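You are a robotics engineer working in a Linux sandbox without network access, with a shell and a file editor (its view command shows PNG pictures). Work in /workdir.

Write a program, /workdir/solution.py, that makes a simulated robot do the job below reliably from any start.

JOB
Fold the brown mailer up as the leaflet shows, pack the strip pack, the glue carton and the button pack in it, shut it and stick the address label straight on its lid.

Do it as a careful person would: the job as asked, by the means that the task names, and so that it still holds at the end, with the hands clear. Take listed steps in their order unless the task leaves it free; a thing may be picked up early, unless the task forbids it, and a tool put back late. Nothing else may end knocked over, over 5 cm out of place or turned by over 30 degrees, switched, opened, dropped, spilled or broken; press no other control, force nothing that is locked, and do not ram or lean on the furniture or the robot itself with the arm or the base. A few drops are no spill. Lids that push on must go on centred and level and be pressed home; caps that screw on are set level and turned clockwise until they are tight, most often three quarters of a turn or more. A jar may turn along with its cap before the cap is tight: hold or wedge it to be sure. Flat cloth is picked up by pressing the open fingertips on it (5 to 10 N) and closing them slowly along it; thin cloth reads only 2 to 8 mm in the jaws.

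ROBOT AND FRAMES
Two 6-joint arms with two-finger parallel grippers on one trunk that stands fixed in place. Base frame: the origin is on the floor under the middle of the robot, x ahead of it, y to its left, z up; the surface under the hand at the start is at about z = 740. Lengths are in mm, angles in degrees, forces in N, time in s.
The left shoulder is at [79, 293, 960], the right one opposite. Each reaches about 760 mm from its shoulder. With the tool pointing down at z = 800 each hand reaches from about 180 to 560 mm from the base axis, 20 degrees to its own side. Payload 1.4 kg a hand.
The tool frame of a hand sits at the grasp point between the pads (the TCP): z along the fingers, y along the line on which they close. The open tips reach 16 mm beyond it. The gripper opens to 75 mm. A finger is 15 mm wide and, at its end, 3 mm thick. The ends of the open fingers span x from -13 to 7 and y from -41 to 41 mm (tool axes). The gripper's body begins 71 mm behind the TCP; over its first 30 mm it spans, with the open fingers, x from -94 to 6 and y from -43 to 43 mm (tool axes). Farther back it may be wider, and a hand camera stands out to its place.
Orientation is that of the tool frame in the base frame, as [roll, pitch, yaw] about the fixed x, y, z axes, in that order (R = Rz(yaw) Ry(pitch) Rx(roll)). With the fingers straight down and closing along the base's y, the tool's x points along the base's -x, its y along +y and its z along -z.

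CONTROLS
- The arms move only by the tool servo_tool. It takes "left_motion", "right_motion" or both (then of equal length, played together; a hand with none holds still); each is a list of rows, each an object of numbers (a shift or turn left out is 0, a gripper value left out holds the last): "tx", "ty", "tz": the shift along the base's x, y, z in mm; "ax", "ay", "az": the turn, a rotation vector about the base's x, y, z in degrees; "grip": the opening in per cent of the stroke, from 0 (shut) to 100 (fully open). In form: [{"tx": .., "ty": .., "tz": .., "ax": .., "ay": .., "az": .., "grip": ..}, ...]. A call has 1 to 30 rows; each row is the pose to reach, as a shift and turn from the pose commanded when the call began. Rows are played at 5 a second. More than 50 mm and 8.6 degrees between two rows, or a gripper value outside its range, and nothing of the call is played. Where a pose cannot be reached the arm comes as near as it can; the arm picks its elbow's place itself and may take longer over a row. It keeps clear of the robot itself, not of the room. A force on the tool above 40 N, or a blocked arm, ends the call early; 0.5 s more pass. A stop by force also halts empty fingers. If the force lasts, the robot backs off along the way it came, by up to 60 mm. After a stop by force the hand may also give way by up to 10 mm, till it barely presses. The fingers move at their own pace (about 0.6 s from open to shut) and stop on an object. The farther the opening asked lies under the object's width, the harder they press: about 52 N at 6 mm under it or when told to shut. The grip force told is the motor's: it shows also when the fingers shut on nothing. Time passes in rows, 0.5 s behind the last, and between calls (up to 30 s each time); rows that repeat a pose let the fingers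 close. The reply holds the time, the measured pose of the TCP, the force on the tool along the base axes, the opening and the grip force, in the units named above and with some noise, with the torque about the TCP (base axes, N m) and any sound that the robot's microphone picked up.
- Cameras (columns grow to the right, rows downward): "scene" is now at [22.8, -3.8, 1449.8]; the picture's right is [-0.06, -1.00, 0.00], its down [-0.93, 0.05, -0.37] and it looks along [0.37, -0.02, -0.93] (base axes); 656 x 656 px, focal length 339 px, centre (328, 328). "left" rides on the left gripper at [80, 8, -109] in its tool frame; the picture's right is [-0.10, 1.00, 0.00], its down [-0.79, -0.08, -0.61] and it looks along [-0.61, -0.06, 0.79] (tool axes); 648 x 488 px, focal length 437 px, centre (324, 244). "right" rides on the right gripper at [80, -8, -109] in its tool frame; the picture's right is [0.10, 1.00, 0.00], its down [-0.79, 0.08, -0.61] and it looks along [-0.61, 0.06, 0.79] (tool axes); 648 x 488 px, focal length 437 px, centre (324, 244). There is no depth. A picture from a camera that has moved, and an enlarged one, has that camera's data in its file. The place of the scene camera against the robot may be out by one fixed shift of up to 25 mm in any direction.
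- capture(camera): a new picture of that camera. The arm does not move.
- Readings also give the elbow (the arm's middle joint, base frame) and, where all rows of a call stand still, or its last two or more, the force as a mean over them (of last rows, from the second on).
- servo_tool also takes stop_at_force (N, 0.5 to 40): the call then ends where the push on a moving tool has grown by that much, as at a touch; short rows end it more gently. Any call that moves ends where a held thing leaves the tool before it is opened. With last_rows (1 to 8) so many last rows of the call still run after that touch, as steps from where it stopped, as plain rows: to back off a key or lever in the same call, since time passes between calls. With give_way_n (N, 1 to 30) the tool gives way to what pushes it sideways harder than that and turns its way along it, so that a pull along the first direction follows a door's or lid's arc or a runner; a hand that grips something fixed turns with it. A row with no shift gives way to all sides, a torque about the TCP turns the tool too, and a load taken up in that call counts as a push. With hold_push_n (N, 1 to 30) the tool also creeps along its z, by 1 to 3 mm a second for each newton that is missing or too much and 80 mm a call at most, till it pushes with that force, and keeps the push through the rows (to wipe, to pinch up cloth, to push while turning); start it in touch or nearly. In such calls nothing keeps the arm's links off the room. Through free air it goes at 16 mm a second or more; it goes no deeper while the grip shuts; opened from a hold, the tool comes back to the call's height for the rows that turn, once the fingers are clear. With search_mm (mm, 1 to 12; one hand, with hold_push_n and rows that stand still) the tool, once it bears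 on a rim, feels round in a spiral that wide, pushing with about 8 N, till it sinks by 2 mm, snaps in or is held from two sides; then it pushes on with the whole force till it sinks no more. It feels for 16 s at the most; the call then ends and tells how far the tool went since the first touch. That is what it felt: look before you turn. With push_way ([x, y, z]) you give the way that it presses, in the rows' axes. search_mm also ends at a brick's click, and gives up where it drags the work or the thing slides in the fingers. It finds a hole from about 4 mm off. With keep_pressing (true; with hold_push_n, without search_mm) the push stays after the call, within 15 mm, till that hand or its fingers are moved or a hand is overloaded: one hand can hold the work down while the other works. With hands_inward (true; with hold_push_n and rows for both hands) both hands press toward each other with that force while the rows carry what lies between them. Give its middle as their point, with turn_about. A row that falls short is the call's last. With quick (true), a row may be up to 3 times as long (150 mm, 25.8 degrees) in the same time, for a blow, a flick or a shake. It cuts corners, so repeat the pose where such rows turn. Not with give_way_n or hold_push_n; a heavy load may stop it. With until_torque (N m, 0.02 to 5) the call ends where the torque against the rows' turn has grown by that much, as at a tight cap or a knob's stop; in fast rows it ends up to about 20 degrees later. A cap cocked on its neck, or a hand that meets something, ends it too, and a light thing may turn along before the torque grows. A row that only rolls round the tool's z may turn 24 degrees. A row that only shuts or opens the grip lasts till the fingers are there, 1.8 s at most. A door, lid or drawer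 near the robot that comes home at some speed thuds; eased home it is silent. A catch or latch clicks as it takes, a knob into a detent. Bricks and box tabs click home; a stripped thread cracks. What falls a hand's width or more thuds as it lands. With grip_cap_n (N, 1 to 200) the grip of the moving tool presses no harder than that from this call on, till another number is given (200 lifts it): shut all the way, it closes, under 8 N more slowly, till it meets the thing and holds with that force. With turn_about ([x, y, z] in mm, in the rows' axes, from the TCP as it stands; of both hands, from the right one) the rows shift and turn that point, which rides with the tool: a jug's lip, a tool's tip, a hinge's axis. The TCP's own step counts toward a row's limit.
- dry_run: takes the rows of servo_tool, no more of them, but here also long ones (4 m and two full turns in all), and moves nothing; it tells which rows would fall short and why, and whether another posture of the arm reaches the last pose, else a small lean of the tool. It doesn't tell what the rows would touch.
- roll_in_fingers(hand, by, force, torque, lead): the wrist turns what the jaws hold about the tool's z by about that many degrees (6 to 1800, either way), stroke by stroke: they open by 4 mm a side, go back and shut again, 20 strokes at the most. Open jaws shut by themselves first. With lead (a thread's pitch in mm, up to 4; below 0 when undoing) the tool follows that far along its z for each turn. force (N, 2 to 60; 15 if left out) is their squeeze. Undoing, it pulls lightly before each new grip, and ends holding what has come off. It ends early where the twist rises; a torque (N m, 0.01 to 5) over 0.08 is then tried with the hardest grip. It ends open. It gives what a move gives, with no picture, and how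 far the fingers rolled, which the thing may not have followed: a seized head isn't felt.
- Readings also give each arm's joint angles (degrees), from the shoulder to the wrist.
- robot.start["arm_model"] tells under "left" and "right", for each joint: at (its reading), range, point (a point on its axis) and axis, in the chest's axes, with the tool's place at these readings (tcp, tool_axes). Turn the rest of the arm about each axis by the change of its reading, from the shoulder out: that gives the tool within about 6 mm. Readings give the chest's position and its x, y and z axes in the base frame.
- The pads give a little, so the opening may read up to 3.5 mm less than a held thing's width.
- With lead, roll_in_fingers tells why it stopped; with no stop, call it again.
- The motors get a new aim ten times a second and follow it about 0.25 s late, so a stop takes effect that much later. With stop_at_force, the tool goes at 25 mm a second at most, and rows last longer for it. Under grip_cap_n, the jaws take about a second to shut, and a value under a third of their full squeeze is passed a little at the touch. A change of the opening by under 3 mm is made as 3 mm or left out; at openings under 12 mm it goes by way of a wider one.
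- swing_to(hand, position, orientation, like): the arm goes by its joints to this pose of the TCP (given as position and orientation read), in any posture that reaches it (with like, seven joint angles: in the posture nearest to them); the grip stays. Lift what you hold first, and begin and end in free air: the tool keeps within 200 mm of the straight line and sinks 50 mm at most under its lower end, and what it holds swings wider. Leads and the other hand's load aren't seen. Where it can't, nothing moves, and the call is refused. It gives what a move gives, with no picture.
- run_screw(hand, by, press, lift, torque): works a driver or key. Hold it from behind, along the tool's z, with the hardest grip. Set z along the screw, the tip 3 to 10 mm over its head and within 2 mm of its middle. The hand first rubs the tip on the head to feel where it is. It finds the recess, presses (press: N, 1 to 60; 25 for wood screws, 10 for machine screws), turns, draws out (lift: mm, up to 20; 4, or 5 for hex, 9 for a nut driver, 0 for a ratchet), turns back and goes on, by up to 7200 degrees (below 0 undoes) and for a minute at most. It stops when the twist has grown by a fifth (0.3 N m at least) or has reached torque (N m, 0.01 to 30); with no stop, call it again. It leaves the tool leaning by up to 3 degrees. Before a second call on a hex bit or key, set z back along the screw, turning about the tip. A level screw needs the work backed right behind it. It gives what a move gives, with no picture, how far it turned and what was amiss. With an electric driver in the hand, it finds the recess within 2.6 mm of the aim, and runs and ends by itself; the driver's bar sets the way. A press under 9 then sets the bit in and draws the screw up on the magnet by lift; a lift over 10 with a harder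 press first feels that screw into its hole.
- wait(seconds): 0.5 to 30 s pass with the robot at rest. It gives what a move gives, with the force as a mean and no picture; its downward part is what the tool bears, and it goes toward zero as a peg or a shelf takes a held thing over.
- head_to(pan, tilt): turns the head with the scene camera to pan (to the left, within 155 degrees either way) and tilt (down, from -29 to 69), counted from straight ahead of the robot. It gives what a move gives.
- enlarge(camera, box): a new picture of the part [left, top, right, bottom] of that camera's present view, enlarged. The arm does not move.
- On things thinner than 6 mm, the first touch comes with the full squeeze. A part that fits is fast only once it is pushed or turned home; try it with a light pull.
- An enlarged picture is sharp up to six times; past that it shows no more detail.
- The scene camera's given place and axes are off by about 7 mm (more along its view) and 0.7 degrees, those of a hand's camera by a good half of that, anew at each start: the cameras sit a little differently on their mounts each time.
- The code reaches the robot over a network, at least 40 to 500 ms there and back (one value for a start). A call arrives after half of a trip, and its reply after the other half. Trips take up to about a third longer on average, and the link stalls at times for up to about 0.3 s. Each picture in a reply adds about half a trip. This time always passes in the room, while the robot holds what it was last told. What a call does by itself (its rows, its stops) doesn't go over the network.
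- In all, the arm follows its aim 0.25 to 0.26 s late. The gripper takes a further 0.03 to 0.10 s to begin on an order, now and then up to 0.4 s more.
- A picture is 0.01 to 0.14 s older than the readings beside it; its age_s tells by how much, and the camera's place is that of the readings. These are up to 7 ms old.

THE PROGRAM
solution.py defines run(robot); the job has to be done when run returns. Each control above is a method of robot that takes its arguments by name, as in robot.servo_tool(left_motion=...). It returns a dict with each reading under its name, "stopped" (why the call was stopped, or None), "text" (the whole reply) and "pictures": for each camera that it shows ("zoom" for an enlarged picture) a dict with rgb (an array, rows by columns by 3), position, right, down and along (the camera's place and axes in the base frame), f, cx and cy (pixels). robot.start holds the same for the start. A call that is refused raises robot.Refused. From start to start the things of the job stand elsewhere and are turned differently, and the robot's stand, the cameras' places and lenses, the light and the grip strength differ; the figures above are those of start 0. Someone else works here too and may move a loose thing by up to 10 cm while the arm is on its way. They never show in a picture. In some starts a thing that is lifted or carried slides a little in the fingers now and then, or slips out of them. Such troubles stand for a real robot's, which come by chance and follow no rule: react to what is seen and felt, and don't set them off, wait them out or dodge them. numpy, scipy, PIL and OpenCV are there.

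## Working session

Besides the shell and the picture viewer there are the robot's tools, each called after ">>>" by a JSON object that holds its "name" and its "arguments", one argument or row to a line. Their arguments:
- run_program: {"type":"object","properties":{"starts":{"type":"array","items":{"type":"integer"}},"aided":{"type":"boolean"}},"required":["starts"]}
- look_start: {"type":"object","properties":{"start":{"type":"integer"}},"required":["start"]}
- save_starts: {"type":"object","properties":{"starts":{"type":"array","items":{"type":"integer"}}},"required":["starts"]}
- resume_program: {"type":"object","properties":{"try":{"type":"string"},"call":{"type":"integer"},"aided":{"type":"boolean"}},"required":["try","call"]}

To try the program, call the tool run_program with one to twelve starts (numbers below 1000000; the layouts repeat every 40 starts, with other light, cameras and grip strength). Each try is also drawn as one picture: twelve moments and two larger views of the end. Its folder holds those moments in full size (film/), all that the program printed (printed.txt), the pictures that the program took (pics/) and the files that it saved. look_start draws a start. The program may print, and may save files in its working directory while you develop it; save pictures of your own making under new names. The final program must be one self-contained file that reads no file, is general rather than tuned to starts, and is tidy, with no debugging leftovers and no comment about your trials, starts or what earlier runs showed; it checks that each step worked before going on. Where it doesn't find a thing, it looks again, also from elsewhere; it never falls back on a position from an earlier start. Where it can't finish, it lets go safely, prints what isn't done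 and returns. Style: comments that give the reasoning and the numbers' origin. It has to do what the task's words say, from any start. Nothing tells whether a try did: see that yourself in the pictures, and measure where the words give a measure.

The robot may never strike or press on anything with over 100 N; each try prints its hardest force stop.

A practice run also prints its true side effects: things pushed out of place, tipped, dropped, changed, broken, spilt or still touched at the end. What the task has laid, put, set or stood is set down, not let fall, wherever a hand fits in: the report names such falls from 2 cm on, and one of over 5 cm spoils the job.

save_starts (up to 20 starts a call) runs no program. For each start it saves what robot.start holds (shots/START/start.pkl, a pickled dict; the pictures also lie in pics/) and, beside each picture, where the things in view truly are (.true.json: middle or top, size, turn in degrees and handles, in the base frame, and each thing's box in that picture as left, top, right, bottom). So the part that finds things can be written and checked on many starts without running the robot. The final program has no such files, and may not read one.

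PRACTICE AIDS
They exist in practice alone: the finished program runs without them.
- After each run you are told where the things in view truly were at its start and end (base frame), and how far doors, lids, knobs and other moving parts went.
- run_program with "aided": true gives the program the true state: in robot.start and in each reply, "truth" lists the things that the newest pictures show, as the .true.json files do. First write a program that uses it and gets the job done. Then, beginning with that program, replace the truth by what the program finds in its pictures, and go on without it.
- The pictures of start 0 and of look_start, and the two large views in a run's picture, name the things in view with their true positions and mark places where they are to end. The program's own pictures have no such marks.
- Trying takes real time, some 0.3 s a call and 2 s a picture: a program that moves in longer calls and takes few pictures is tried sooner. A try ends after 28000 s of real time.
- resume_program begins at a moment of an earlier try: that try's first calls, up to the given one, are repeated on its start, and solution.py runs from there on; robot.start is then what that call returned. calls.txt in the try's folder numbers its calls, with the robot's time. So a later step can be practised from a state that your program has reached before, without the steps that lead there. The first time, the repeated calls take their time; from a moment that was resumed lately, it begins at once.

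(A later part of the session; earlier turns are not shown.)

>>> {"name": "run_program", "arguments": {
  "starts": [40,41,43,47,52,60,64,66],
  "aided": true
}}

```text
start 40: the program ran to its end; ended at 503 s after 186 calls; force stops 0; side effects: none; picture: runs/086_start40/film.png
truly, at the start (base frame, mm): brown mailer middle [429.0, -120.0, 741.0], turned -103.0 degrees; strip pack middle [549.0, 396.0, 757.0], turned -36.0 degrees; brown mailer inside top [433.0, -121.0, 743.0], turned -103.0 degrees; glue carton middle [505.0, 335.0, 757.0], turned -36.0 degrees; button pack middle [461.0, 275.0, 757.0], turned -36.0 degrees; address label middle [430.0, -448.0, 815.0], turned -96.0 degrees; brown mailer front wall middle [329.0, -98.0, 741.0], turned to 0.0 degrees (shut 90.0, open 0.0); brown mailer right front ear middle [300.0, -230.0, 741.0], turned to -0.0 degrees (shut 90.0, open 0.0); brown mailer left front ear middle [359.0, 34.0, 741.0], turned to -0.0 degrees (shut 90.0, open 0.0); brown mailer right outer wall middle [397.0, -262.0, 741.0], turned to 0.0 degrees (shut 90.0, open 0.0); brown mailer right wall top middle [389.0, -301.0, 741.0], turned to 0.0 degrees (shut 90.0, open 0.0); brown mailer left outer wall middle [461.0, 21.0, 741.0], turned to 0.0 degrees (shut 90.0, open 0.0); brown mailer back wall middle [530.0, -143.0, 741.0], turned to -0.0 degrees (shut 90.0, open 0.0); brown mailer right inner wall middle [380.0, -339.0, 741.0], turned to 0.0 degrees (shut 90.0, open 0.0); brown mailer left wall top middle [470.0, 60.0, 741.0], turned to 0.0 degrees (shut 90.0, open 0.0); brown mailer right back ear middle [499.0, -274.0, 741.0], turned to 0.0 degrees (shut 90.0, open 0.0)
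truly, at the end (base frame, mm): brown mailer middle [429.0, -120.0, 741.0], turned -103.0 degrees; strip pack middle [549.0, 396.0, 757.0], turned -36.0 degrees; brown mailer inside top [433.0, -121.0, 743.0], turned -103.0 degrees; glue carton middle [505.0, 335.0, 757.0], turned -36.0 degrees; button pack middle [461.0, 275.0, 757.0], turned -36.0 degrees; address label middle [430.0, -448.0, 815.0], turned -96.0 degrees; brown mailer right front ear middle [300.0, -230.0, 741.0], turned to -0.0 degrees (shut 90.0, open 0.0); brown mailer right wall top middle [389.0, -301.0, 741.0], turned to 0.0 degrees (shut 90.0, open 0.0); brown mailer right inner wall middle [380.0, -339.0, 741.0], turned to 0.0 degrees (shut 90.0, open 0.0); brown mailer right outer wall middle [397.0, -262.0, 741.0], turned to 0.0 degrees (shut 90.0, open 0.0); brown mailer front wall middle [329.0, -98.0, 741.0], turned to 0.0 degrees (shut 90.0, open 0.0); label feeder middle [463.0, -451.0, 777.0], turned -96.0 degrees; brown mailer right back ear middle [499.0, -274.0, 741.0], turned to 0.0 degrees (shut 90.0, open 0.0); brown mailer left front ear middle [359.0, 34.0, 741.0], turned to -0.0 degrees (shut 90.0, open 0.0); order picking board middle [505.0, 335.0, 744.0], turned -36.0 degrees; brown mailer back wall middle [530.0, -143.0, 741.0], turned to -0.0 degrees (shut 90.0, open 0.0)
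truly, parts that move: brown mailer front wall turns from 90 (shut) to 0 (open) degrees: 0 at the start, 0 to 0 on the way, 0 at the end; brown mailer right front ear turns from 90 (shut) to 0 (open) degrees: -0 at the start, -0 to -0 on the way, -0 at the end; brown mailer left front ear turns from 90 (shut) to 0 (open) degrees: -0 at the start, -0 to -0 on the way, -0 at the end; brown mailer right outer wall turns from 90 (shut) to 0 (open) degrees: 0 at the start, 0 to 0 on the way, 0 at the end; brown mailer right wall top turns from 90 (shut) to 0 (open) degrees: 0 at the start, 0 to 0 on the way, 0 at the end; brown mailer left outer wall turns from 90 (shut) to 0 (open) degrees: 0 at the start, 0 to 0 on the way, 0 at the end; brown mailer back wall turns from 90 (shut) to 0 (open) degrees: -0 at the start, -0 to -0 on the way, -0 at the end; brown mailer right inner wall turns from 90 (shut) to 0 (open) degrees: 0 at the start, 0 to 0 on the way, 0 at the end
Calibrating: an arm was stopped on its way
Calibrating: an arm was stopped on its way
Calibrating: an arm was stopped on its way
FAILED Failed('the arms could not be calibrated') [2245, 2088]
cpu 149 mem 194

start 41: the program ran to its end; ended at 428 s after 177 calls; force stops 0; side effects: none; picture: runs/086_start41/film.png
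truly, at the start (base frame, mm): brown mailer middle [455.0, -73.0, 741.0], turned -171.0 degrees; strip pack middle [546.0, 253.0, 757.0], turned 127.0 degrees; brown mailer inside top [456.0, -77.0, 743.0], turned -171.0 degrees; glue carton middle [606.0, 298.0, 757.0], turned 127.0 degrees; button pack middle [666.0, 342.0, 757.0], turned 127.0 degrees; address label middle [410.0, -497.0, 815.0], turned -107.0 degrees; brown mailer right outer wall middle [312.0, -96.0, 741.0], turned to 0.0 degrees (shut 90.0, open 0.0); brown mailer right wall top middle [272.0, -102.0, 741.0], turned to 0.0 degrees (shut 90.0, open 0.0); brown mailer right back ear middle [338.0, -195.0, 741.0], turned to 0.0 degrees (shut 90.0, open 0.0); brown mailer right inner wall middle [234.0, -108.0, 741.0], turned to 0.0 degrees (shut 90.0, open 0.0); brown mailer right front ear middle [305.0, 6.0, 741.0], turned to -0.0 degrees (shut 90.0, open 0.0); brown mailer back wall middle [471.0, -175.0, 741.0], turned to -0.0 degrees (shut 90.0, open 0.0); brown mailer right lid wing middle [364.0, -295.0, 741.0], turned to 0.0 degrees (shut 90.0, open 0.0); brown mailer front wall middle [439.0, 28.0, 741.0], turned to 0.0 degrees (shut 90.0, open 0.0); brown mailer lid middle [487.0, -275.0, 741.0], turned to 0.0 degrees (shut 90.0, open 0.0); brown mailer left back ear middle [604.0, -152.0, 741.0], turned to 0.0 degrees (shut 90.0, open 0.0)
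truly, at the end (base frame, mm): brown mailer middle [455.0, -73.0, 741.0], turned -171.0 degrees; strip pack middle [546.0, 253.0, 757.0], turned 127.0 degrees; brown mailer inside top [456.0, -77.0, 743.0], turned -171.0 degrees; glue carton middle [606.0, 298.0, 757.0], turned 127.0 degrees; button pack middle [666.0, 342.0, 757.0], turned 127.0 degrees; address label middle [410.0, -497.0, 815.0], turned -107.0 degrees; brown mailer right back ear middle [338.0, -195.0, 741.0], turned to 0.0 degrees (shut 90.0, open 0.0); brown mailer right lid wing middle [364.0, -295.0, 741.0], turned to 0.0 degrees (shut 90.0, open 0.0); brown mailer right inner wall middle [234.0, -108.0, 741.0], turned to 0.0 degrees (shut 90.0, open 0.0); brown mailer right wall top middle [272.0, -102.0, 741.0], turned to 0.0 degrees (shut 90.0, open 0.0); brown mailer right outer wall middle [312.0, -96.0, 741.0], turned to 0.0 degrees (shut 90.0, open 0.0); brown mailer back wall middle [471.0, -175.0, 741.0], turned to -0.0 degrees (shut 90.0, open 0.0); brown mailer lid middle [487.0, -275.0, 741.0], turned to 0.0 degrees (shut 90.0, open 0.0); brown mailer right front ear middle [305.0, 6.0, 741.0], turned to -0.0 degrees (shut 90.0, open 0.0); brown mailer tuck flap middle [503.0, -372.0, 741.0], turned to 0.0 degrees (shut 90.0, open 0.0); label feeder middle [442.0, -507.0, 777.0], turned -107.0 degrees
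truly, parts that move: brown mailer right outer wall turns from 90 (shut) to 0 (open) degrees: 0 at the start, 0 to 0 on the way, 0 at the end; brown mailer right wall top turns from 90 (shut) to 0 (open) degrees: 0 at the start, 0 to 0 on the way, 0 at the end; brown mailer right back ear turns from 90 (shut) to 0 (open) degrees: 0 at the start, 0 to 0 on the way, 0 at the end; brown mailer right inner wall turns from 90 (shut) to 0 (open) degrees: 0 at the start, 0 to 0 on the way, 0 at the end; brown mailer right front ear turns from 90 (shut) to 0 (open) degrees: -0 at the start, -0 to -0 on the way, -0 at the end; brown mailer back wall turns from 90 (shut) to 0 (open) degrees: -0 at the start, -0 to -0 on the way, -0 at the end; brown mailer right lid wing turns from 90 (shut) to 0 (open) degrees: 0 at the start, 0 to 0 on the way, 0 at the end; brown mailer front wall turns from 90 (shut) to 0 (open) degrees: 0 at the start, 0 to 0 on the way, 0 at the end
Calibrating: an arm was stopped on its way
Calibrating: an arm was stopped on its way
Calibrating: an arm was stopped on its way
FAILED Failed('the arms could not be calibrated') [2245, 2088]
cpu 147 mem 196

start 43: the program ran to its end; ended at 151 s after 36 calls; force stops 0; side effects: none; picture: runs/086_start43/film.png
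truly, at the start (base frame, mm): brown mailer middle [364.0, 138.0, 741.0], turned -113.0 degrees; strip pack middle [411.0, 485.0, 757.0], turned 79.0 degrees; brown mailer inside top [367.0, 136.0, 743.0], turned -113.0 degrees; glue carton middle [485.0, 472.0, 757.0], turned 79.0 degrees; button pack middle [558.0, 458.0, 757.0], turned 79.0 degrees; brown mailer right outer wall middle [306.0, 5.0, 741.0], turned to 0.0 degrees (shut 90.0, open 0.0); brown mailer right front ear middle [217.0, 54.0, 741.0], turned to -0.0 degrees (shut 90.0, open 0.0); brown mailer right wall top middle [290.0, -32.0, 741.0], turned to 0.0 degrees (shut 90.0, open 0.0); brown mailer right inner wall middle [274.0, -68.0, 741.0], turned to 0.0 degrees (shut 90.0, open 0.0); brown mailer right back ear middle [403.0, -27.0, 741.0], turned to 0.0 degrees (shut 90.0, open 0.0); brown mailer front wall middle [270.0, 179.0, 741.0], turned to 0.0 degrees (shut 90.0, open 0.0); brown mailer back wall middle [458.0, 97.0, 741.0], turned to -0.0 degrees (shut 90.0, open 0.0); brown mailer right lid wing middle [502.0, -58.0, 741.0], turned to 0.0 degrees (shut 90.0, open 0.0); brown mailer left front ear middle [324.0, 302.0, 741.0], turned to -0.0 degrees (shut 90.0, open 0.0); brown mailer lid middle [551.0, 56.0, 741.0], turned to 0.0 degrees (shut 90.0, open 0.0); brown mailer left outer wall middle [422.0, 271.0, 741.0], turned to 0.0 degrees (shut 90.0, open 0.0)
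truly, at the end (base frame, mm): brown mailer middle [364.0, 138.0, 741.0], turned -113.0 degrees; strip pack middle [411.0, 485.0, 757.0], turned 79.0 degrees; brown mailer inside top [367.0, 136.0, 743.0], turned -113.0 degrees; glue carton middle [485.0, 472.0, 757.0], turned 79.0 degrees; button pack middle [558.0, 458.0, 757.0], turned 79.0 degrees; address label middle [429.0, -308.0, 815.0], turned -79.0 degrees; brown mailer right front ear middle [217.0, 54.0, 741.0], turned to -0.0 degrees (shut 90.0, open 0.0); brown mailer right wall top middle [290.0, -32.0, 741.0], turned to 0.0 degrees (shut 90.0, open 0.0); brown mailer right inner wall middle [274.0, -68.0, 741.0], turned to 0.0 degrees (shut 90.0, open 0.0); brown mailer right outer wall middle [306.0, 5.0, 741.0], turned to 0.0 degrees (shut 90.0, open 0.0); brown mailer front wall middle [270.0, 179.0, 741.0], turned to 0.0 degrees (shut 90.0, open 0.0); brown mailer right back ear middle [403.0, -27.0, 741.0], turned to 0.0 degrees (shut 90.0, open 0.0); brown mailer back wall middle [458.0, 97.0, 741.0], turned to -0.0 degrees (shut 90.0, open 0.0); label feeder middle [462.0, -301.0, 777.0], turned -79.0 degrees; brown mailer left front ear middle [324.0, 302.0, 741.0], turned to -0.0 degrees (shut 90.0, open 0.0); brown mailer right lid wing middle [502.0, -58.0, 741.0], turned to 0.0 degrees (shut 90.0, open 0.0)
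truly, parts that move: brown mailer right outer wall turns from 90 (shut) to 0 (open) degrees: 0 at the start, 0 to 0 on the way, 0 at the end; brown mailer right front ear turns from 90 (shut) to 0 (open) degrees: -0 at the start, -0 to -0 on the way, -0 at the end; brown mailer right wall top turns from 90 (shut) to 0 (open) degrees: 0 at the start, 0 to 0 on the way, 0 at the end; brown mailer right inner wall turns from 90 (shut) to 0 (open) degrees: 0 at the start, 0 to 0 on the way, 0 at the end; brown mailer right back ear turns from 90 (shut) to 0 (open) degrees: 0 at the start, 0 to 0 on the way, 0 at the end; brown mailer front wall turns from 90 (shut) to 0 (open) degrees: 0 at the start, 0 to 0 on the way, 0 at the end; brown mailer back wall turns from 90 (shut) to 0 (open) degrees: -0 at the start, -0 to -0 on the way, -0 at the end; brown mailer right lid wing turns from 90 (shut) to 0 (open) degrees: 0 at the start, 0 to 0 on the way, 0 at the end
Calibrating: an arm was stopped on its way
Calibrating: an arm was stopped on its way
Calibrating: an arm was stopped on its way
FAILED Failed('the arms could not be calibrated') [2245, 2088]
cpu 84 mem 189

start 47: the program ran to its end; ended at 277 s after 103 calls; force stops 0; side effects: none; picture: runs/086_start47/film.png
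truly, at the start (base frame, mm): brown mailer middle [317.0, 0.0, 741.0], turned -106.0 degrees; strip pack middle [677.0, 385.0, 757.0], turned -53.0 degrees; brown mailer inside top [321.0, -1.0, 743.0], turned -106.0 degrees; glue carton middle [617.0, 340.0, 757.0], turned -53.0 degrees; button pack middle [557.0, 295.0, 757.0], turned -53.0 degrees; address label middle [388.0, -397.0, 815.0], turned -97.0 degrees; brown mailer right outer wall middle [278.0, -139.0, 741.0], turned to 0.0 degrees (shut 90.0, open 0.0); brown mailer front wall middle [218.0, 28.0, 741.0], turned to 0.0 degrees (shut 90.0, open 0.0); brown mailer right front ear middle [183.0, -102.0, 741.0], turned to -0.0 degrees (shut 90.0, open 0.0); brown mailer right wall top middle [267.0, -178.0, 741.0], turned to 0.0 degrees (shut 90.0, open 0.0); brown mailer back wall middle [416.0, -27.0, 741.0], turned to -0.0 degrees (shut 90.0, open 0.0); brown mailer right back ear middle [378.0, -157.0, 741.0], turned to 0.0 degrees (shut 90.0, open 0.0); brown mailer right inner wall middle [257.0, -215.0, 741.0], turned to 0.0 degrees (shut 90.0, open 0.0); brown mailer left outer wall middle [356.0, 140.0, 741.0], turned to 0.0 degrees (shut 90.0, open 0.0); brown mailer left front ear middle [255.0, 158.0, 741.0], turned to -0.0 degrees (shut 90.0, open 0.0); brown mailer left back ear middle [451.0, 103.0, 741.0], turned to 0.0 degrees (shut 90.0, open 0.0)
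truly, at the end (base frame, mm): brown mailer middle [317.0, 0.0, 741.0], turned -106.0 degrees; strip pack middle [677.0, 385.0, 757.0], turned -53.0 degrees; brown mailer inside top [321.0, -1.0, 743.0], turned -106.0 degrees; glue carton middle [617.0, 340.0, 757.0], turned -53.0 degrees; button pack middle [557.0, 295.0, 757.0], turned -53.0 degrees; address label middle [388.0, -397.0, 815.0], turned -97.0 degrees; label feeder middle [421.0, -401.0, 777.0], turned -97.0 degrees; brown mailer left front ear middle [255.0, 158.0, 741.0], turned to -0.0 degrees (shut 90.0, open 0.0); brown mailer front wall middle [218.0, 28.0, 741.0], turned to 0.0 degrees (shut 90.0, open 0.0); brown mailer left outer wall middle [356.0, 140.0, 741.0], turned to 0.0 degrees (shut 90.0, open 0.0); brown mailer left wall top middle [367.0, 178.0, 741.0], turned to 0.0 degrees (shut 90.0, open 0.0); brown mailer left inner wall middle [377.0, 216.0, 741.0], turned to 0.0 degrees (shut 90.0, open 0.0); brown mailer right front ear middle [183.0, -102.0, 741.0], turned to -0.0 degrees (shut 90.0, open 0.0); brown mailer right inner wall middle [257.0, -215.0, 741.0], turned to 0.0 degrees (shut 90.0, open 0.0); brown mailer left back ear middle [451.0, 103.0, 741.0], turned to 0.0 degrees (shut 90.0, open 0.0); brown mailer back wall middle [416.0, -27.0, 741.0], turned to -0.0 degrees (shut 90.0, open 0.0)
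truly, parts that move: brown mailer right outer wall turns from 90 (shut) to 0 (open) degrees: 0 at the start, 0 to 0 on the way, 0 at the end; brown mailer front wall turns from 90 (shut) to 0 (open) degrees: 0 at the start, 0 to 0 on the way, 0 at the end; brown mailer right front ear turns from 90 (shut) to 0 (open) degrees: -0 at the start, -0 to -0 on the way, -0 at the end; brown mailer right wall top turns from 90 (shut) to 0 (open) degrees: 0 at the start, 0 to 0 on the way, 0 at the end; brown mailer back wall turns from 90 (shut) to 0 (open) degrees: -0 at the start, -0 to -0 on the way, -0 at the end; brown mailer right back ear turns from 90 (shut) to 0 (open) degrees: 0 at the start, 0 to 0 on the way, 0 at the end; brown mailer right inner wall turns from 90 (shut) to 0 (open) degrees: 0 at the start, 0 to 0 on the way, 0 at the end; brown mailer left outer wall turns from 90 (shut) to 0 (open) degrees: 0 at the start, 0 to 0 on the way, 0 at the end
Calibrating: an arm was stopped on its way
Calibrating: an arm was stopped on its way
Calibrating: an arm was stopped on its way
FAILED Failed('the arms could not be calibrated') [2245, 2088]
cpu 101 mem 190

start 52: the program ran to its end; ended at 156 s after 45 calls; force stops 0; side effects: none; picture: runs/086_start52/film.png
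truly, at the start (base frame, mm): brown mailer middle [317.0, 111.0, 741.0], turned -77.0 degrees; strip pack middle [493.0, 482.0, 757.0], turned 109.0 degrees; brown mailer inside top [321.0, 112.0, 743.0], turned -77.0 degrees; glue carton middle [564.0, 506.0, 757.0], turned 109.0 degrees; button pack middle [635.0, 530.0, 757.0], turned 109.0 degrees; address label middle [418.0, -248.0, 815.0], turned -72.0 degrees; brown mailer right front ear middle [249.0, -44.0, 741.0], turned to -0.0 degrees (shut 90.0, open 0.0); brown mailer front wall middle [217.0, 88.0, 741.0], turned to 0.0 degrees (shut 90.0, open 0.0); brown mailer right outer wall middle [350.0, -30.0, 741.0], turned to 0.0 degrees (shut 90.0, open 0.0); brown mailer right wall top middle [359.0, -69.0, 741.0], turned to 0.0 degrees (shut 90.0, open 0.0); brown mailer left inner wall middle [266.0, 329.0, 741.0], turned to 0.0 degrees (shut 90.0, open 0.0); brown mailer right inner wall middle [368.0, -107.0, 741.0], turned to 0.0 degrees (shut 90.0, open 0.0); brown mailer right back ear middle [447.0, 2.0, 741.0], turned to 0.0 degrees (shut 90.0, open 0.0); brown mailer left wall top middle [275.0, 291.0, 741.0], turned to 0.0 degrees (shut 90.0, open 0.0); brown mailer back wall middle [418.0, 134.0, 741.0], turned to -0.0 degrees (shut 90.0, open 0.0); brown mailer left front ear middle [188.0, 219.0, 741.0], turned to -0.0 degrees (shut 90.0, open 0.0)
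truly, at the end (base frame, mm): brown mailer middle [317.0, 111.0, 741.0], turned -77.0 degrees; strip pack middle [493.0, 482.0, 757.0], turned 109.0 degrees; brown mailer inside top [321.0, 112.0, 743.0], turned -77.0 degrees; glue carton middle [564.0, 506.0, 757.0], turned 109.0 degrees; button pack middle [635.0, 530.0, 757.0], turned 109.0 degrees; address label middle [418.0, -248.0, 815.0], turned -72.0 degrees; brown mailer left front ear middle [188.0, 219.0, 741.0], turned to -0.0 degrees (shut 90.0, open 0.0); brown mailer front wall middle [217.0, 88.0, 741.0], turned to 0.0 degrees (shut 90.0, open 0.0); brown mailer left outer wall middle [284.0, 252.0, 741.0], turned to 0.0 degrees (shut 90.0, open 0.0); brown mailer left wall top middle [275.0, 291.0, 741.0], turned to 0.0 degrees (shut 90.0, open 0.0); brown mailer left inner wall middle [266.0, 329.0, 741.0], turned to 0.0 degrees (shut 90.0, open 0.0); brown mailer left back ear middle [386.0, 266.0, 741.0], turned to 0.0 degrees (shut 90.0, open 0.0); brown mailer back wall middle [418.0, 134.0, 741.0], turned to -0.0 degrees (shut 90.0, open 0.0); brown mailer right front ear middle [249.0, -44.0, 741.0], turned to -0.0 degrees (shut 90.0, open 0.0); brown mailer right outer wall middle [350.0, -30.0, 741.0], turned to 0.0 degrees (shut 90.0, open 0.0); brown mailer right wall top middle [359.0, -69.0, 741.0], turned to 0.0 degrees (shut 90.0, open 0.0)
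truly, parts that move: brown mailer right front ear turns from 90 (shut) to 0 (open) degrees: -0 at the start, -0 to -0 on the way, -0 at the end; brown mailer front wall turns from 90 (shut) to 0 (open) degrees: 0 at the start, 0 to 0 on the way, 0 at the end; brown mailer right outer wall turns from 90 (shut) to 0 (open) degrees: 0 at the start, 0 to 0 on the way, 0 at the end; brown mailer right wall top turns from 90 (shut) to 0 (open) degrees: 0 at the start, 0 to 0 on the way, 0 at the end; brown mailer left inner wall turns from 90 (shut) to 0 (open) degrees: 0 at the start, 0 to 0 on the way, 0 at the end; brown mailer right inner wall turns from 90 (shut) to 0 (open) degrees: 0 at the start, 0 to 0 on the way, 0 at the end; brown mailer right back ear turns from 90 (shut) to 0 (open) degrees: 0 at the start, 0 to 0 on the way, 0 at the end; brown mailer left wall top turns from 90 (shut) to 0 (open) degrees: 0 at the start, 0 to 0 on the way, 0 at the end
Calibrating: an arm was stopped on its way
Calibrating: an arm was stopped on its way
Calibrating: an arm was stopped on its way
FAILED Failed('the arms could not be calibrated') [2245, 2088]
cpu 84 mem 188

start 60: the program ran to its end; ended at 168 s after 47 calls; force stops 0; side effects: none; picture: runs/086_start60/film.png
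truly, at the start (base frame, mm): brown mailer middle [341.0, 56.0, 741.0], turned -59.0 degrees; strip pack middle [666.0, 414.0, 757.0], turned -104.0 degrees; brown mailer inside top [344.0, 58.0, 743.0], turned -59.0 degrees; glue carton middle [593.0, 433.0, 757.0], turned -104.0 degrees; button pack middle [521.0, 451.0, 757.0], turned -104.0 degrees; address label middle [405.0, -285.0, 815.0], turned -85.0 degrees; brown mailer front wall middle [253.0, 3.0, 741.0], turned to 0.0 degrees (shut 90.0, open 0.0); brown mailer left inner wall middle [224.0, 248.0, 741.0], turned to 0.0 degrees (shut 90.0, open 0.0); brown mailer left wall top middle [245.0, 214.0, 741.0], turned to 0.0 degrees (shut 90.0, open 0.0); brown mailer left back ear middle [357.0, 225.0, 741.0], turned to 0.0 degrees (shut 90.0, open 0.0); brown mailer left outer wall middle [265.0, 180.0, 741.0], turned to 0.0 degrees (shut 90.0, open 0.0); brown mailer left front ear middle [184.0, 119.0, 741.0], turned to -0.0 degrees (shut 90.0, open 0.0); brown mailer right front ear middle [324.0, -112.0, 741.0], turned to -0.0 degrees (shut 90.0, open 0.0); brown mailer right outer wall middle [416.0, -68.0, 741.0], turned to 0.0 degrees (shut 90.0, open 0.0); brown mailer left lid wing middle [451.0, 269.0, 741.0], turned to 0.0 degrees (shut 90.0, open 0.0); brown mailer back wall middle [429.0, 110.0, 741.0], turned to -0.0 degrees (shut 90.0, open 0.0)
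truly, at the end (base frame, mm): brown mailer middle [341.0, 56.0, 741.0], turned -59.0 degrees; strip pack middle [666.0, 414.0, 757.0], turned -104.0 degrees; brown mailer inside top [344.0, 58.0, 743.0], turned -59.0 degrees; glue carton middle [593.0, 433.0, 757.0], turned -104.0 degrees; button pack middle [521.0, 451.0, 757.0], turned -104.0 degrees; address label middle [405.0, -285.0, 815.0], turned -85.0 degrees; brown mailer left front ear middle [184.0, 119.0, 741.0], turned to -0.0 degrees (shut 90.0, open 0.0); brown mailer left outer wall middle [265.0, 180.0, 741.0], turned to 0.0 degrees (shut 90.0, open 0.0); brown mailer left wall top middle [245.0, 214.0, 741.0], turned to 0.0 degrees (shut 90.0, open 0.0); brown mailer left inner wall middle [224.0, 248.0, 741.0], turned to 0.0 degrees (shut 90.0, open 0.0); brown mailer front wall middle [253.0, 3.0, 741.0], turned to 0.0 degrees (shut 90.0, open 0.0); brown mailer left back ear middle [357.0, 225.0, 741.0], turned to 0.0 degrees (shut 90.0, open 0.0); brown mailer back wall middle [429.0, 110.0, 741.0], turned to -0.0 degrees (shut 90.0, open 0.0); brown mailer right front ear middle [324.0, -112.0, 741.0], turned to -0.0 degrees (shut 90.0, open 0.0); label feeder middle [438.0, -282.0, 777.0], turned -85.0 degrees; brown mailer left lid wing middle [451.0, 269.0, 741.0], turned to 0.0 degrees (shut 90.0, open 0.0)
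truly, parts that move: brown mailer front wall turns from 90 (shut) to 0 (open) degrees: 0 at the start, 0 to 0 on the way, 0 at the end; brown mailer left inner wall turns from 90 (shut) to 0 (open) degrees: 0 at the start, 0 to 0 on the way, 0 at the end; brown mailer left wall top turns from 90 (shut) to 0 (open) degrees: 0 at the start, 0 to 0 on the way, 0 at the end; brown mailer left back ear turns from 90 (shut) to 0 (open) degrees: 0 at the start, 0 to 0 on the way, 0 at the end; brown mailer left outer wall turns from 90 (shut) to 0 (open) degrees: 0 at the start, 0 to 0 on the way, 0 at the end; brown mailer left front ear turns from 90 (shut) to 0 (open) degrees: -0 at the start, -0 to -0 on the way, -0 at the end; brown mailer right front ear turns from 90 (shut) to 0 (open) degrees: -0 at the start, -0 to -0 on the way, -0 at the end; brown mailer right outer wall turns from 90 (shut) to 0 (open) degrees: 0 at the start, 0 to 0 on the way, 0 at the end
Calibrating: an arm was stopped on its way
Calibrating: an arm was stopped on its way
Calibrating: an arm was stopped on its way
FAILED Failed('the arms could not be calibrated') [2245, 2088]
cpu 86 mem 187

start 64: the program ran to its end; ended at 129 s after 27 calls; force stops 0; side effects: none; picture: runs/086_start64/film.png
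truly, at the start (base frame, mm): brown mailer middle [413.0, 212.0, 741.0], turned -92.0 degrees; strip pack middle [630.0, 622.0, 757.0], turned 14.0 degrees; brown mailer inside top [417.0, 212.0, 743.0], turned -92.0 degrees; glue carton middle [649.0, 549.0, 757.0], turned 14.0 degrees; button pack middle [667.0, 476.0, 757.0], turned 14.0 degrees; address label middle [516.0, -252.0, 815.0], turned -82.0 degrees; brown mailer left front ear middle [316.0, 351.0, 741.0], turned to -0.0 degrees (shut 90.0, open 0.0); brown mailer right front ear middle [307.0, 81.0, 741.0], turned to -0.0 degrees (shut 90.0, open 0.0); brown mailer right wall top middle [407.0, 27.0, 741.0], turned to 0.0 degrees (shut 90.0, open 0.0); brown mailer right inner wall middle [406.0, -12.0, 741.0], turned to 0.0 degrees (shut 90.0, open 0.0); brown mailer right outer wall middle [408.0, 67.0, 741.0], turned to 0.0 degrees (shut 90.0, open 0.0); brown mailer front wall middle [310.0, 216.0, 741.0], turned to 0.0 degrees (shut 90.0, open 0.0); brown mailer left outer wall middle [418.0, 357.0, 741.0], turned to 0.0 degrees (shut 90.0, open 0.0); brown mailer left wall top middle [419.0, 397.0, 741.0], turned to 0.0 degrees (shut 90.0, open 0.0); brown mailer left inner wall middle [420.0, 436.0, 741.0], turned to 0.0 degrees (shut 90.0, open 0.0); brown mailer right back ear middle [510.0, 74.0, 741.0], turned to 0.0 degrees (shut 90.0, open 0.0)
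truly, at the end (base frame, mm): brown mailer middle [413.0, 212.0, 741.0], turned -92.0 degrees; strip pack middle [630.0, 622.0, 757.0], turned 14.0 degrees; brown mailer inside top [417.0, 212.0, 743.0], turned -92.0 degrees; glue carton middle [649.0, 549.0, 757.0], turned 14.0 degrees; button pack middle [667.0, 476.0, 757.0], turned 14.0 degrees; address label middle [516.0, -252.0, 815.0], turned -82.0 degrees; brown mailer front wall middle [310.0, 216.0, 741.0], turned to 0.0 degrees (shut 90.0, open 0.0); brown mailer left front ear middle [316.0, 351.0, 741.0], turned to -0.0 degrees (shut 90.0, open 0.0); brown mailer right front ear middle [307.0, 81.0, 741.0], turned to -0.0 degrees (shut 90.0, open 0.0); brown mailer left outer wall middle [418.0, 357.0, 741.0], turned to 0.0 degrees (shut 90.0, open 0.0); brown mailer left wall top middle [419.0, 397.0, 741.0], turned to 0.0 degrees (shut 90.0, open 0.0); brown mailer left inner wall middle [420.0, 436.0, 741.0], turned to 0.0 degrees (shut 90.0, open 0.0); brown mailer right outer wall middle [408.0, 67.0, 741.0], turned to 0.0 degrees (shut 90.0, open 0.0); brown mailer right wall top middle [407.0, 27.0, 741.0], turned to 0.0 degrees (shut 90.0, open 0.0); brown mailer back wall middle [516.0, 209.0, 741.0], turned to -0.0 degrees (shut 90.0, open 0.0); brown mailer left back ear middle [519.0, 344.0, 741.0], turned to 0.0 degrees (shut 90.0, open 0.0)
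truly, parts that move: brown mailer left front ear turns from 90 (shut) to 0 (open) degrees: -0 at the start, -0 to -0 on the way, -0 at the end; brown mailer right front ear turns from 90 (shut) to 0 (open) degrees: -0 at the start, -0 to -0 on the way, -0 at the end; brown mailer right wall top turns from 90 (shut) to 0 (open) degrees: 0 at the start, 0 to 0 on the way, 0 at the end; brown mailer right inner wall turns from 90 (shut) to 0 (open) degrees: 0 at the start, 0 to 0 on the way, 0 at the end; brown mailer right outer wall turns from 90 (shut) to 0 (open) degrees: 0 at the start, 0 to 0 on the way, 0 at the end; brown mailer front wall turns from 90 (shut) to 0 (open) degrees: 0 at the start, 0 to 0 on the way, 0 at the end; brown mailer left outer wall turns from 90 (shut) to 0 (open) degrees: 0 at the start, 0 to 0 on the way, 0 at the end; brown mailer left wall top turns from 90 (shut) to 0 (open) degrees: 0 at the start, 0 to 0 on the way, 0 at the end
Calibrating: an arm was stopped on its way
Calibrating: an arm was stopped on its way
Calibrating: an arm was stopped on its way
FAILED Failed('the arms could not be calibrated') [2245, 2088]
cpu 85 mem 185

start 66: the program ran to its end; ended at 141 s after 36 calls; force stops 0; side effects: none; picture: runs/086_start66/film.png
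truly, at the start (base frame, mm): brown mailer middle [402.0, -27.0, 741.0], turned -82.0 degrees; strip pack middle [499.0, 483.0, 757.0], turned -48.0 degrees; brown mailer inside top [406.0, -26.0, 743.0], turned -82.0 degrees; glue carton middle [443.0, 433.0, 757.0], turned -48.0 degrees; button pack middle [387.0, 383.0, 757.0], turned -48.0 degrees; address label middle [453.0, -378.0, 815.0], turned -56.0 degrees; label feeder middle [480.0, -359.0, 777.0], turned -56.0 degrees; brown mailer right inner wall middle [434.0, -249.0, 741.0], turned to 0.0 degrees (shut 90.0, open 0.0); brown mailer right front ear middle [321.0, -175.0, 741.0], turned to -0.0 degrees (shut 90.0, open 0.0); brown mailer right wall top middle [429.0, -210.0, 741.0], turned to 0.0 degrees (shut 90.0, open 0.0); brown mailer right outer wall middle [423.0, -170.0, 741.0], turned to 0.0 degrees (shut 90.0, open 0.0); order picking board middle [443.0, 433.0, 744.0], turned -48.0 degrees; brown mailer right back ear middle [522.0, -146.0, 741.0], turned to 0.0 degrees (shut 90.0, open 0.0); brown mailer front wall middle [301.0, -41.0, 741.0], turned to 0.0 degrees (shut 90.0, open 0.0); brown mailer left inner wall middle [371.0, 195.0, 741.0], turned to 0.0 degrees (shut 90.0, open 0.0)
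truly, at the end (base frame, mm): brown mailer middle [402.0, -27.0, 741.0], turned -82.0 degrees; strip pack middle [499.0, 483.0, 757.0], turned -48.0 degrees; brown mailer inside top [406.0, -26.0, 743.0], turned -82.0 degrees; glue carton middle [443.0, 433.0, 757.0], turned -48.0 degrees; button pack middle [387.0, 383.0, 757.0], turned -48.0 degrees; address label middle [453.0, -378.0, 815.0], turned -56.0 degrees; brown mailer left front ear middle [283.0, 92.0, 741.0], turned to -0.0 degrees (shut 90.0, open 0.0); brown mailer left inner wall middle [371.0, 195.0, 741.0], turned to 0.0 degrees (shut 90.0, open 0.0); brown mailer left wall top middle [376.0, 156.0, 741.0], turned to 0.0 degrees (shut 90.0, open 0.0); brown mailer left outer wall middle [382.0, 117.0, 741.0], turned to 0.0 degrees (shut 90.0, open 0.0); brown mailer front wall middle [301.0, -41.0, 741.0], turned to 0.0 degrees (shut 90.0, open 0.0); label feeder middle [480.0, -359.0, 777.0], turned -56.0 degrees; brown mailer left back ear middle [484.0, 121.0, 741.0], turned to 0.0 degrees (shut 90.0, open 0.0); order picking board middle [443.0, 433.0, 744.0], turned -48.0 degrees; brown mailer right inner wall middle [434.0, -249.0, 741.0], turned to 0.0 degrees (shut 90.0, open 0.0)
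truly, parts that move: brown mailer right inner wall turns from 90 (shut) to 0 (open) degrees: 0 at the start, 0 to 0 on the way, 0 at the end; brown mailer right front ear turns from 90 (shut) to 0 (open) degrees: -0 at the start, -0 to -0 on the way, -0 at the end; brown mailer right wall top turns from 90 (shut) to 0 (open) degrees: 0 at the start, 0 to 0 on the way, 0 at the end; brown mailer right outer wall turns from 90 (shut) to 0 (open) degrees: 0 at the start, 0 to 0 on the way, 0 at the end; brown mailer right back ear turns from 90 (shut) to 0 (open) degrees: 0 at the start, 0 to 0 on the way, 0 at the end; brown mailer front wall turns from 90 (shut) to 0 (open) degrees: 0 at the start, 0 to 0 on the way, 0 at the end; brown mailer left inner wall turns from 90 (shut) to 0 (open) degrees: 0 at the start, 0 to 0 on the way, 0 at the end; brown mailer left wall top turns from 90 (shut) to 0 (open) degrees: 0 at the start, 0 to 0 on the way, 0 at the end
Calibrating: an arm was stopped on its way
Calibrating: an arm was stopped on its way
Calibrating: an arm was stopped on its way
FAILED Failed('the arms could not be calibrated') [2245, 2088]
cpu 83 mem 188
```

```bash
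cd /workdir; cat runs/086_start64/calls.txt | cut -c1-260 | head -14; cat runs/086_start64/tell.txt | head; cat src/d_see.py
```

```text
1 2.5 s servo_tool
2 8.0 s servo_tool
3 9.2 s head_to
4 9.4 s capture
5 13.2 s enlarge
6 39.1 s servo_tool
7 40.0 s servo_tool
8 40.1 s capture
9 44.4 s servo_tool
10 48.7 s servo_tool
11 49.8 s servo_tool
12 50.9 s head_to
13 51.0 s capture
14 54.6 s enlarge
Calibrating: an arm was stopped on its way
Calibrating: an arm was stopped on its way
Calibrating: an arm was stopped on its way
FAILED Failed('the arms could not be calibrated') [2245, 2088]

# ---------------------------------------------------------------- pictures

def along_edges(outline, step):
    """Points along a convex outline and the outward normals there."""
    points, normals = [], []
    for a, b, normal in zip(outline, np.roll(outline, -1, 0), outward(outline)):
        count = int(norm(b - a) / step)
        points += [a + (b - a) * (k + 0.5) / count for k in range(count)]
        normals += [normal] * count
    return np.array(points), np.array(normals)


def cut_edges(name):
    """Points and normals along those edges of a panel that are no creases."""
    points, normals = along_edges(PANELS[name][3], 4)
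    beyond = at_height(points + 2 * normals, 0)
    cut = np.all([slab_distance(np.eye(4), other, 0, beyond) > 0 for *_, other in PANELS.values()], 0)
    u, v = np.abs(points.T)
    cut &= (v > 13) | (name != 'front')                 # the thumb notch
    cut &= (v < 257) | (np.abs(u - 35.5) > 15)          # the tabs
    return at_height(points[cut], CARD), at_height(normals[cut], 0)


EDGES = {name: cut_edges(name) for name in PANELS}
RIM, RIM_NORMALS = (np.vstack(part) for part in zip(*EDGES.values()))


class Picture:
    """What a camera saw, where that camera was, and which pixels the arms leave clear."""

    def __init__(self, shot, side=None):
        self.camera = side
        self.rgb = cv2.GaussianBlur(shot['rgb'].astype('f'), (0, 0), 0.7)
        self.brown = self.rgb @ np.float32([1.15, 0, -1])
        self.clear = np.ones_like(self.brown)
        self.focal, self.centre = shot['f'], np.array([shot['cx'], shot['cy']])
        axes = np.array([shot['right'], shot['down'], shot['along']]).T
        self.given = self.pose = frame(shot['position'], turn(turn_vector(axes)))

    def project(self, points, pose=None):
        local = carry(inv(self.pose if pose is None else pose), points)
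        return local[..., :2] / np.maximum(local[..., 2:], 1) * self.focal + self.centre

    def hide(self, centres, radii):
        depths = carry(inv(self.pose), centres)[:, 2]
        for pixel, depth, radius in zip(self.project(centres), depths, radii):
            if depth > 1.5 * radius:
                # A ball looks larger toward the rim of a wide picture.
                slant = np.hypot(1, norm(pixel - self.centre) / self.focal)
                cv2.circle(self.clear, pixel.astype(int).tolist(),
                           int(min(slant, 2) * radius * self.focal / depth), 0, -1)

    @staticmethod
    def read(image, pixels):
        """The image between its pixels; 0 outside it."""
        places = np.clip(np.atleast_3d(pixels.T).T - 0.5, -9, 9999).astype('f')
        values = cv2.remap(image, places, None, cv2.INTER_LINEAR)
        return values.reshape(*pixels.shape[:-1], *image.shape[2:])

    def from_above(self, image, z):
        """The image as a map over GRID, right for what lies at this height."""
        return self.read(image, self.project(at_height(GRID, z)))

    def behind(self, points):
        """The places on the table that these points hide."""
        rays = points - self.pose[:3, 3]
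        return points + rays * (TABLE - points[..., 2:]) / rays[..., 2:]

    def steps(self, image, points, normals, reach):
        """Where the image falls most steeply across each edge point, within reach pixels:
        those pixels, the directions across the edge, and the steepness."""
        pixels = self.project(points)
        across = self.project(points + np.cross(normals, (0, 0, 1))) - pixels
        across = across[:, ::-1] * [1, -1] / (norm(across, axis=1)[:, None] + 1e-9)
        across *= np.sign(np.sum(across * (self.project(points + normals) - pixels), 1))[:, None]
        offsets = np.arange(-reach - 1, reach + 1.1, 0.5)
        lines = pixels[:, None] + offsets[:, None] * across[:, None]
        values, clear = self.read(image, lines), self.read(self.clear, lines) > 0.99
        fall = (values[:, :-2] - values[:, 2:]) * (clear[:, :-2] & clear[:, 2:])
        before, here, after = fall[:, :-2], fall[:, 1:-1], fall[:, 2:]
        # Of two clear steps the nearer one is taken.
        worth = np.minimum(here, 0.6 * np.percentile(here.max(1), 90)) * (1 - 0.3 * np.abs(offsets[2:-2]) / reach)
        pick = np.arange(len(points)), np.argmax(worth * (here >= np.maximum(before, after)), 1)
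        fine = (after - before)[pick] / np.maximum(2 * (2 * here - before - after)[pick], 1e-3)
        return (pixels + (offsets[2:-2][pick[1]] + np.clip(fine, -1, 1) / 2)[:, None] * across, across,
                here[pick] * clear[:, len(offsets) // 2])


def match(score, outlines, yaws, near=None, reach=np.inf, ring=16):
    """The pose on the table at which the outlines cover most of a map's score and have least of
    it round them, and the mean score by which they do."""
    half = int((max(norm(outline, axis=1).max() for outline in outlines) + ring) / CELL) + 2
    allowed = near is None or norm(GRID - near[:2, 3], axis=2) < reach
    best = (-np.inf, None)
    for yaw in yaws:
        stamp = np.zeros((2 * half + 1,) * 2, 'f')
        for outline in outlines:
            corners = outline @ turn((0, 0, yaw))[:2, :2].T / CELL + half
            cv2.fillConvexPoly(stamp, np.round(8 * corners[:, ::-1]).astype('i4'), 1, shift=3)
        stamp = 2 * stamp - cv2.dilate(stamp, np.ones((2 * int(ring / CELL) + 1,) * 2))
        fit = cv2.filter2D(score.astype('f'), -1, stamp, borderType=cv2.BORDER_CONSTANT)
        fit = np.where(allowed, fit / np.abs(stamp).sum(), -1)
        if fit.max() > best[0]:
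            best = (fit.max(), flat(*GRID[np.unravel_index(fit.argmax(), fit.shape)], yaw))
    return best[::-1]


def find_blank(picture, near=None):
    """The flat blank's pose to some millimetres, as this picture has it."""
    brown, clear = (picture.from_above(image, TABLE + CARD) for image in (picture.brown, picture.clear))
    card = np.percentile(picture.brown, 98)
    score = np.clip(4 * brown / card - 2, -1, 1) * clear
    outlines = [outline for *_, outline in PANELS.values()]
    if near is None:
        near = match(score, outlines, range(0, 360, 6))[0]
    return match(score, outlines, yaw_of(near) + np.arange(-10, 11, 2), near, 80)[0]


def align(picture, box):
    """Move the picture's camera until the flat blank's edges lie where it shows them. Returns the
    weights of that pose's six errors, or None if the edges do not fit."""
    start = picture.pose = box @ inv(find_blank(picture, box)) @ picture.pose
    points, normals, change = carry(box, RIM), RIM_NORMALS @ box[:3, :3].T, np.zeros(6)
    for reach in (30, 20, 12, 6, 4, 3):
        pixels, across, steep = picture.steps(picture.brown, points, normals, reach)
        seen = steep > 0.25 * np.percentile(steep, 95)
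        if seen.sum() < 60:
            return None

        def misses(change):
            off = picture.project(points[seen], nudged(start, change)) - pixels[seen]
            return np.r_[np.sum(off * across[seen], 1), change * np.repeat([0.01, 0.03], 3) * reach]

        fit = least_squares(misses, change, loss='cauchy', f_scale=reach / 5)
        change, picture.pose = fit.x, nudged(start, fit.x)
    if np.sum(np.abs(fit.fun) < 1) < 0.7 * picture.read(picture.clear, picture.project(points)).sum():
        return None
    # However sharp the picture, the arm's model holds only to 0.5 mm and 0.1 degrees.
    spread = inv(fit.jac.T @ fit.jac) + np.diag(np.repeat([0.3, 0.01], 3))
    return np.linalg.cholesky(inv(spread)).T


def footprint(pose, outline):
    return slab_distance(pose, outline, 0, at_height(GRID, pose[2, 3])) < CELL / 2


# ---------------------------------------------------------------- looking round, calibration

BOARD, BOARD_TOP = rectangle(150, 230), TABLE + 9
LABEL, FEEDER, FEEDER_TOP = rectangle(100, 62), rectangle(120, 118), TABLE + 75
# Expected sizes of an arm's errors: joint offsets, sag, the foot's and the camera's shift and turn.
ERROR_SIZES = np.array([[3] * 6, [0.5] * 6, [12, 12, 12, 1, 1, 1], [3, 3, 3, 0.5, 0.5, 0.5]])


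class Eyes(Rig):

    def picture(self, side=None, around=None):
        """A hand camera's picture, or the scene camera's, enlarged round the given points."""
        if side:
            arm = self.arms[side]
            picture = Picture(self.robot.capture(camera=arm.name)['pictures'][arm.name], side)
            picture.pose = arm.camera(arm.joints(self.reading), picture.given)
        elif around is None:
            picture = self.overview = Picture(self.robot.capture(camera='scene')['pictures']['scene'])
            picture.pose = picture.given @ self.scene_error
        else:
            pixels, size = self.overview.project(np.reshape(around, (-1, 3))), self.overview.brown.shape[::-1]
            low, high = np.clip([pixels.min(0), pixels.max(0)], 0, size).astype(int).tolist()
            picture = Picture(self.robot.enlarge(camera='scene', box=low + high)['pictures']['zoom'])
            picture.pose = picture.given @ self.scene_error
        plate = [(x, y, 862) for x, y in ((165, 420), (165, -420), (60, -420), (60, 420))]
        if not side:
            cv2.fillConvexPoly(picture.clear, picture.project(plate).astype('i4'), 0)
        for s, arm in self.arms.items():
            (centres,), radii = arm.balls(arm.joints(self.reading), self.reading[arm.name + '_finger_gap'])
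            near = (radii < 15) | (s != side)
            picture.hide(centres[near], radii[near] * 1.15 + 3)
        return picture

    def step_aside(self, *sides):
        """Out of the scene camera's view of board and feeder."""
        for side in sides:
            self.travel(side, mirrored(side, tool((250, 580, TABLE + 200), (0, 0, -1), (-1, 0, 0))), 60)

    def survey(self):
        """Find the flat blank, and map what the hands and the mailer must keep clear of."""
        self.step_aside(LEFT, RIGHT)
        for tilt in (62, 54, 68):
            self.robot.head_to(pan=0, tilt=tilt)
            self.box = find_blank(self.picture())
            picture = self.picture(around=carry(self.box, RIM * 1.12))
            self.box = find_blank(picture, self.box)
            weights = align(picture, self.box)
            if weights is not None and self.map_obstacles():
                return inv(self.box) @ picture.pose, weights, picture.given
        raise Failed('the mailer, the board or the label was not found')

    def map_obstacles(self):
        picture = self.overview
        clear = picture.from_above(picture.clear, TABLE) > 0.99
        colour = picture.from_above(picture.rgb, TABLE)
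        mailer = np.any([footprint(self.box, outline) for *_, outline in PANELS.values()], 0)
        # The card serves as the measure of brightness and colour cast.
        card = self.cards[None] = np.median(colour[mailer & clear], 0)
        beside = clear & (distance_transform_edt(~mailer) > 2)
        # What stands upright is drawn out away from the camera, so the leaflet and the wall are
        # the pale patches that reach the map's far end, and their near rim is their foot.
        patches = label_patches(beside & (colour[..., 2] > 0.9 * card[2]))[0]
        self.keep_clear('leaflet', binary_fill_holes(np.isin(patches, patches[-1]) & (patches > 0)), TABLE + 400)
        beside &= self.obstacles['leaflet'][0] > 8
        light = np.clip(6 * (picture.rgb / card).mean(2) - 2.7, -1, 1)
        self.board, board_fit = match(np.where(beside, picture.from_above(light, BOARD_TOP), -1),
                                      [BOARD], range(0, 180, 4))
        self.keep_clear('board', footprint(self.board, BOARD), BOARD_TOP + 17)
        return board_fit > 0.65 and self.find_label(picture)

    def find_label(self, picture):
        """Look for the label on its feeder, anywhere but on the mailer, the board or the leaflet."""
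        white = cv2.morphologyEx(picture.rgb[..., 2] / self.cards[None][2], cv2.MORPH_CLOSE, np.ones((5, 5)))
        white = picture.from_above(np.clip(3 * white - 3, -1, 1), FEEDER_TOP)
        beside = ((picture.from_above(picture.clear, TABLE) > 0.99) & (self.obstacles['leaflet'][0] > 8)
                  & (self.obstacles['board'][0] > 20) & ~footprint(self.box, rectangle(2 * FLOOR_U, 2 * FLOOR_V)))
        beside = on_map(beside, picture.behind(at_height(GRID, FEEDER_TOP)))
        label, fit = match(np.where(beside, white, -1), [LABEL], range(-90, 90, 4))
        if fit > 0.65:
            self.note_label(raised(label, FEEDER_TOP - TABLE))
        return fit > 0.65

    def note_label(self, pose):
        """It hangs over the feeder's near edge."""
        self.label = pose
        self.keep_clear('feeder', footprint(pose @ frame((33, 0, 0)), FEEDER) | footprint(pose, LABEL), FEEDER_TOP)

    def viewpoints(self, side, count):
        """Postures, as unlike each other as can be, from which the hand's camera sees the blank."""
        arm, dice = self.arms[side], np.random.default_rng(0)
        picture = Picture(self.robot.start['pictures'][arm.name])
        mount = inv(arm.nominal(arm.joints(self.robot.start))[0][0]) @ picture.given
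        rim, poses = carry(self.box, RIM), []
        while len(poses) < 600:
            sideways, forward, bearing, distance = dice.uniform((-10, -5, 0, 260), (55, 45, 360, 360))
            pose = mirrored(side, tool((0, 0, 0), lean(sideways, forward), (cos(bearing), sin(bearing), 0)))
            camera = pose @ mount
            # The fingers fill the lower half of the picture.
            pose = frame(rim[dice.integers(len(rim))] - carry(camera, (0, -distance / 4, distance))) @ pose
            inside = np.abs(picture.project(rim, pose @ mount) / picture.centre - (1, 0.5)) < (0.85, 0.4)
            if camera[2, 2] < -0.75 and inside.all(1).sum() > 120:
                poses.append(pose)
        postures, miss = arm.solve(poses)
        good = (miss < 1) & (np.min(list(self.room(side, postures, 75).values()), 0) > 50)
        postures = postures[good & np.all((postures > arm.limits[0] + 8) & (postures < arm.limits[1] - 8), 1)]
        chosen = [np.argmin(norm(postures - postures.mean(0), axis=1))]
        while len(chosen) < count:
            apart = norm((postures[:, None] - postures[chosen]) / postures.std(0), axis=2)
            chosen.append(np.argmax(apart.min(1)))
        return postures[chosen]

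    def calibrate(self, scene):
        """The hands stand up to 30 mm and 6 degrees from where they are read. Each camera's pose
        over the flat blank is measured in many postures, and the arms' errors are fitted to it."""
        box, views = self.box, {LEFT: [], RIGHT: []}
        for side, arm in self.arms.items():
            postures, colours = list(self.viewpoints(side, 10)), []
            while postures:
                q = postures.pop(np.argmin(norm(postures - arm.aim, axis=1)))
                self.travel(side, arm.true(q)[0][0], 75)
                self.stay(side, rows=1)
                picture = self.picture(side)
                weights = align(picture, box)
                if weights is not None:
                    card = picture.project(carry(box, RIM - 15 * RIM_NORMALS))
                    colours += list(picture.read(picture.rgb, card)[picture.read(picture.clear, card) > 0.99])
                    views[side].append((inv(box) @ picture.pose, weights, picture.given, arm.joints(self.reading)))
            if len(views[side]) < 6:
                raise Failed(f'the {arm.name} camera did not find the flat mailer')
            self.cards[side] = np.median(colours, 0)
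            self.step_aside(side)
        return self.fit_errors(box, scene, views)

    def fit_errors(self, box, scene, views):
        def off(place, camera, view):
            error = inv(place @ view[0]) @ camera
            return view[1] @ np.r_[error[:3, 3], turn_vector(error[:3, :3])]

        def misses(x):
            place = box @ flat(*x[:3], 0)
            wrong = inv(scene[2]) @ place @ scene[0]
            parts = [wrong[:3, 3] / 16, turn_vector(wrong[:3, :3]) / 0.7, x[3:]]
            for (side, arm), error in zip(self.arms.items(), x[3:].reshape(2, 4, 6) * ERROR_SIZES):
                *_, given, q = zip(*views[side])
                cameras = arm.camera(np.array(q), np.array(given), error)
                parts += [off(place, camera, view) for camera, view in zip(cameras, views[side])]
            return np.concatenate(parts)

        fit = least_squares(misses, np.zeros(51), loss='soft_l1', f_scale=2, ftol=1e-3)
        fit = least_squares(misses, fit.x, loss='cauchy', f_scale=3, ftol=1e-4)
        for arm, error in zip(self.arms.values(), fit.x[3:].reshape(2, 4, 6) * ERROR_SIZES):
            arm.error = error
        self.box = box @ flat(*fit.x[:3], 0)
        self.scene_error = inv(scene[2]) @ self.box @ scene[0]
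        return fit.fun[54:]
```

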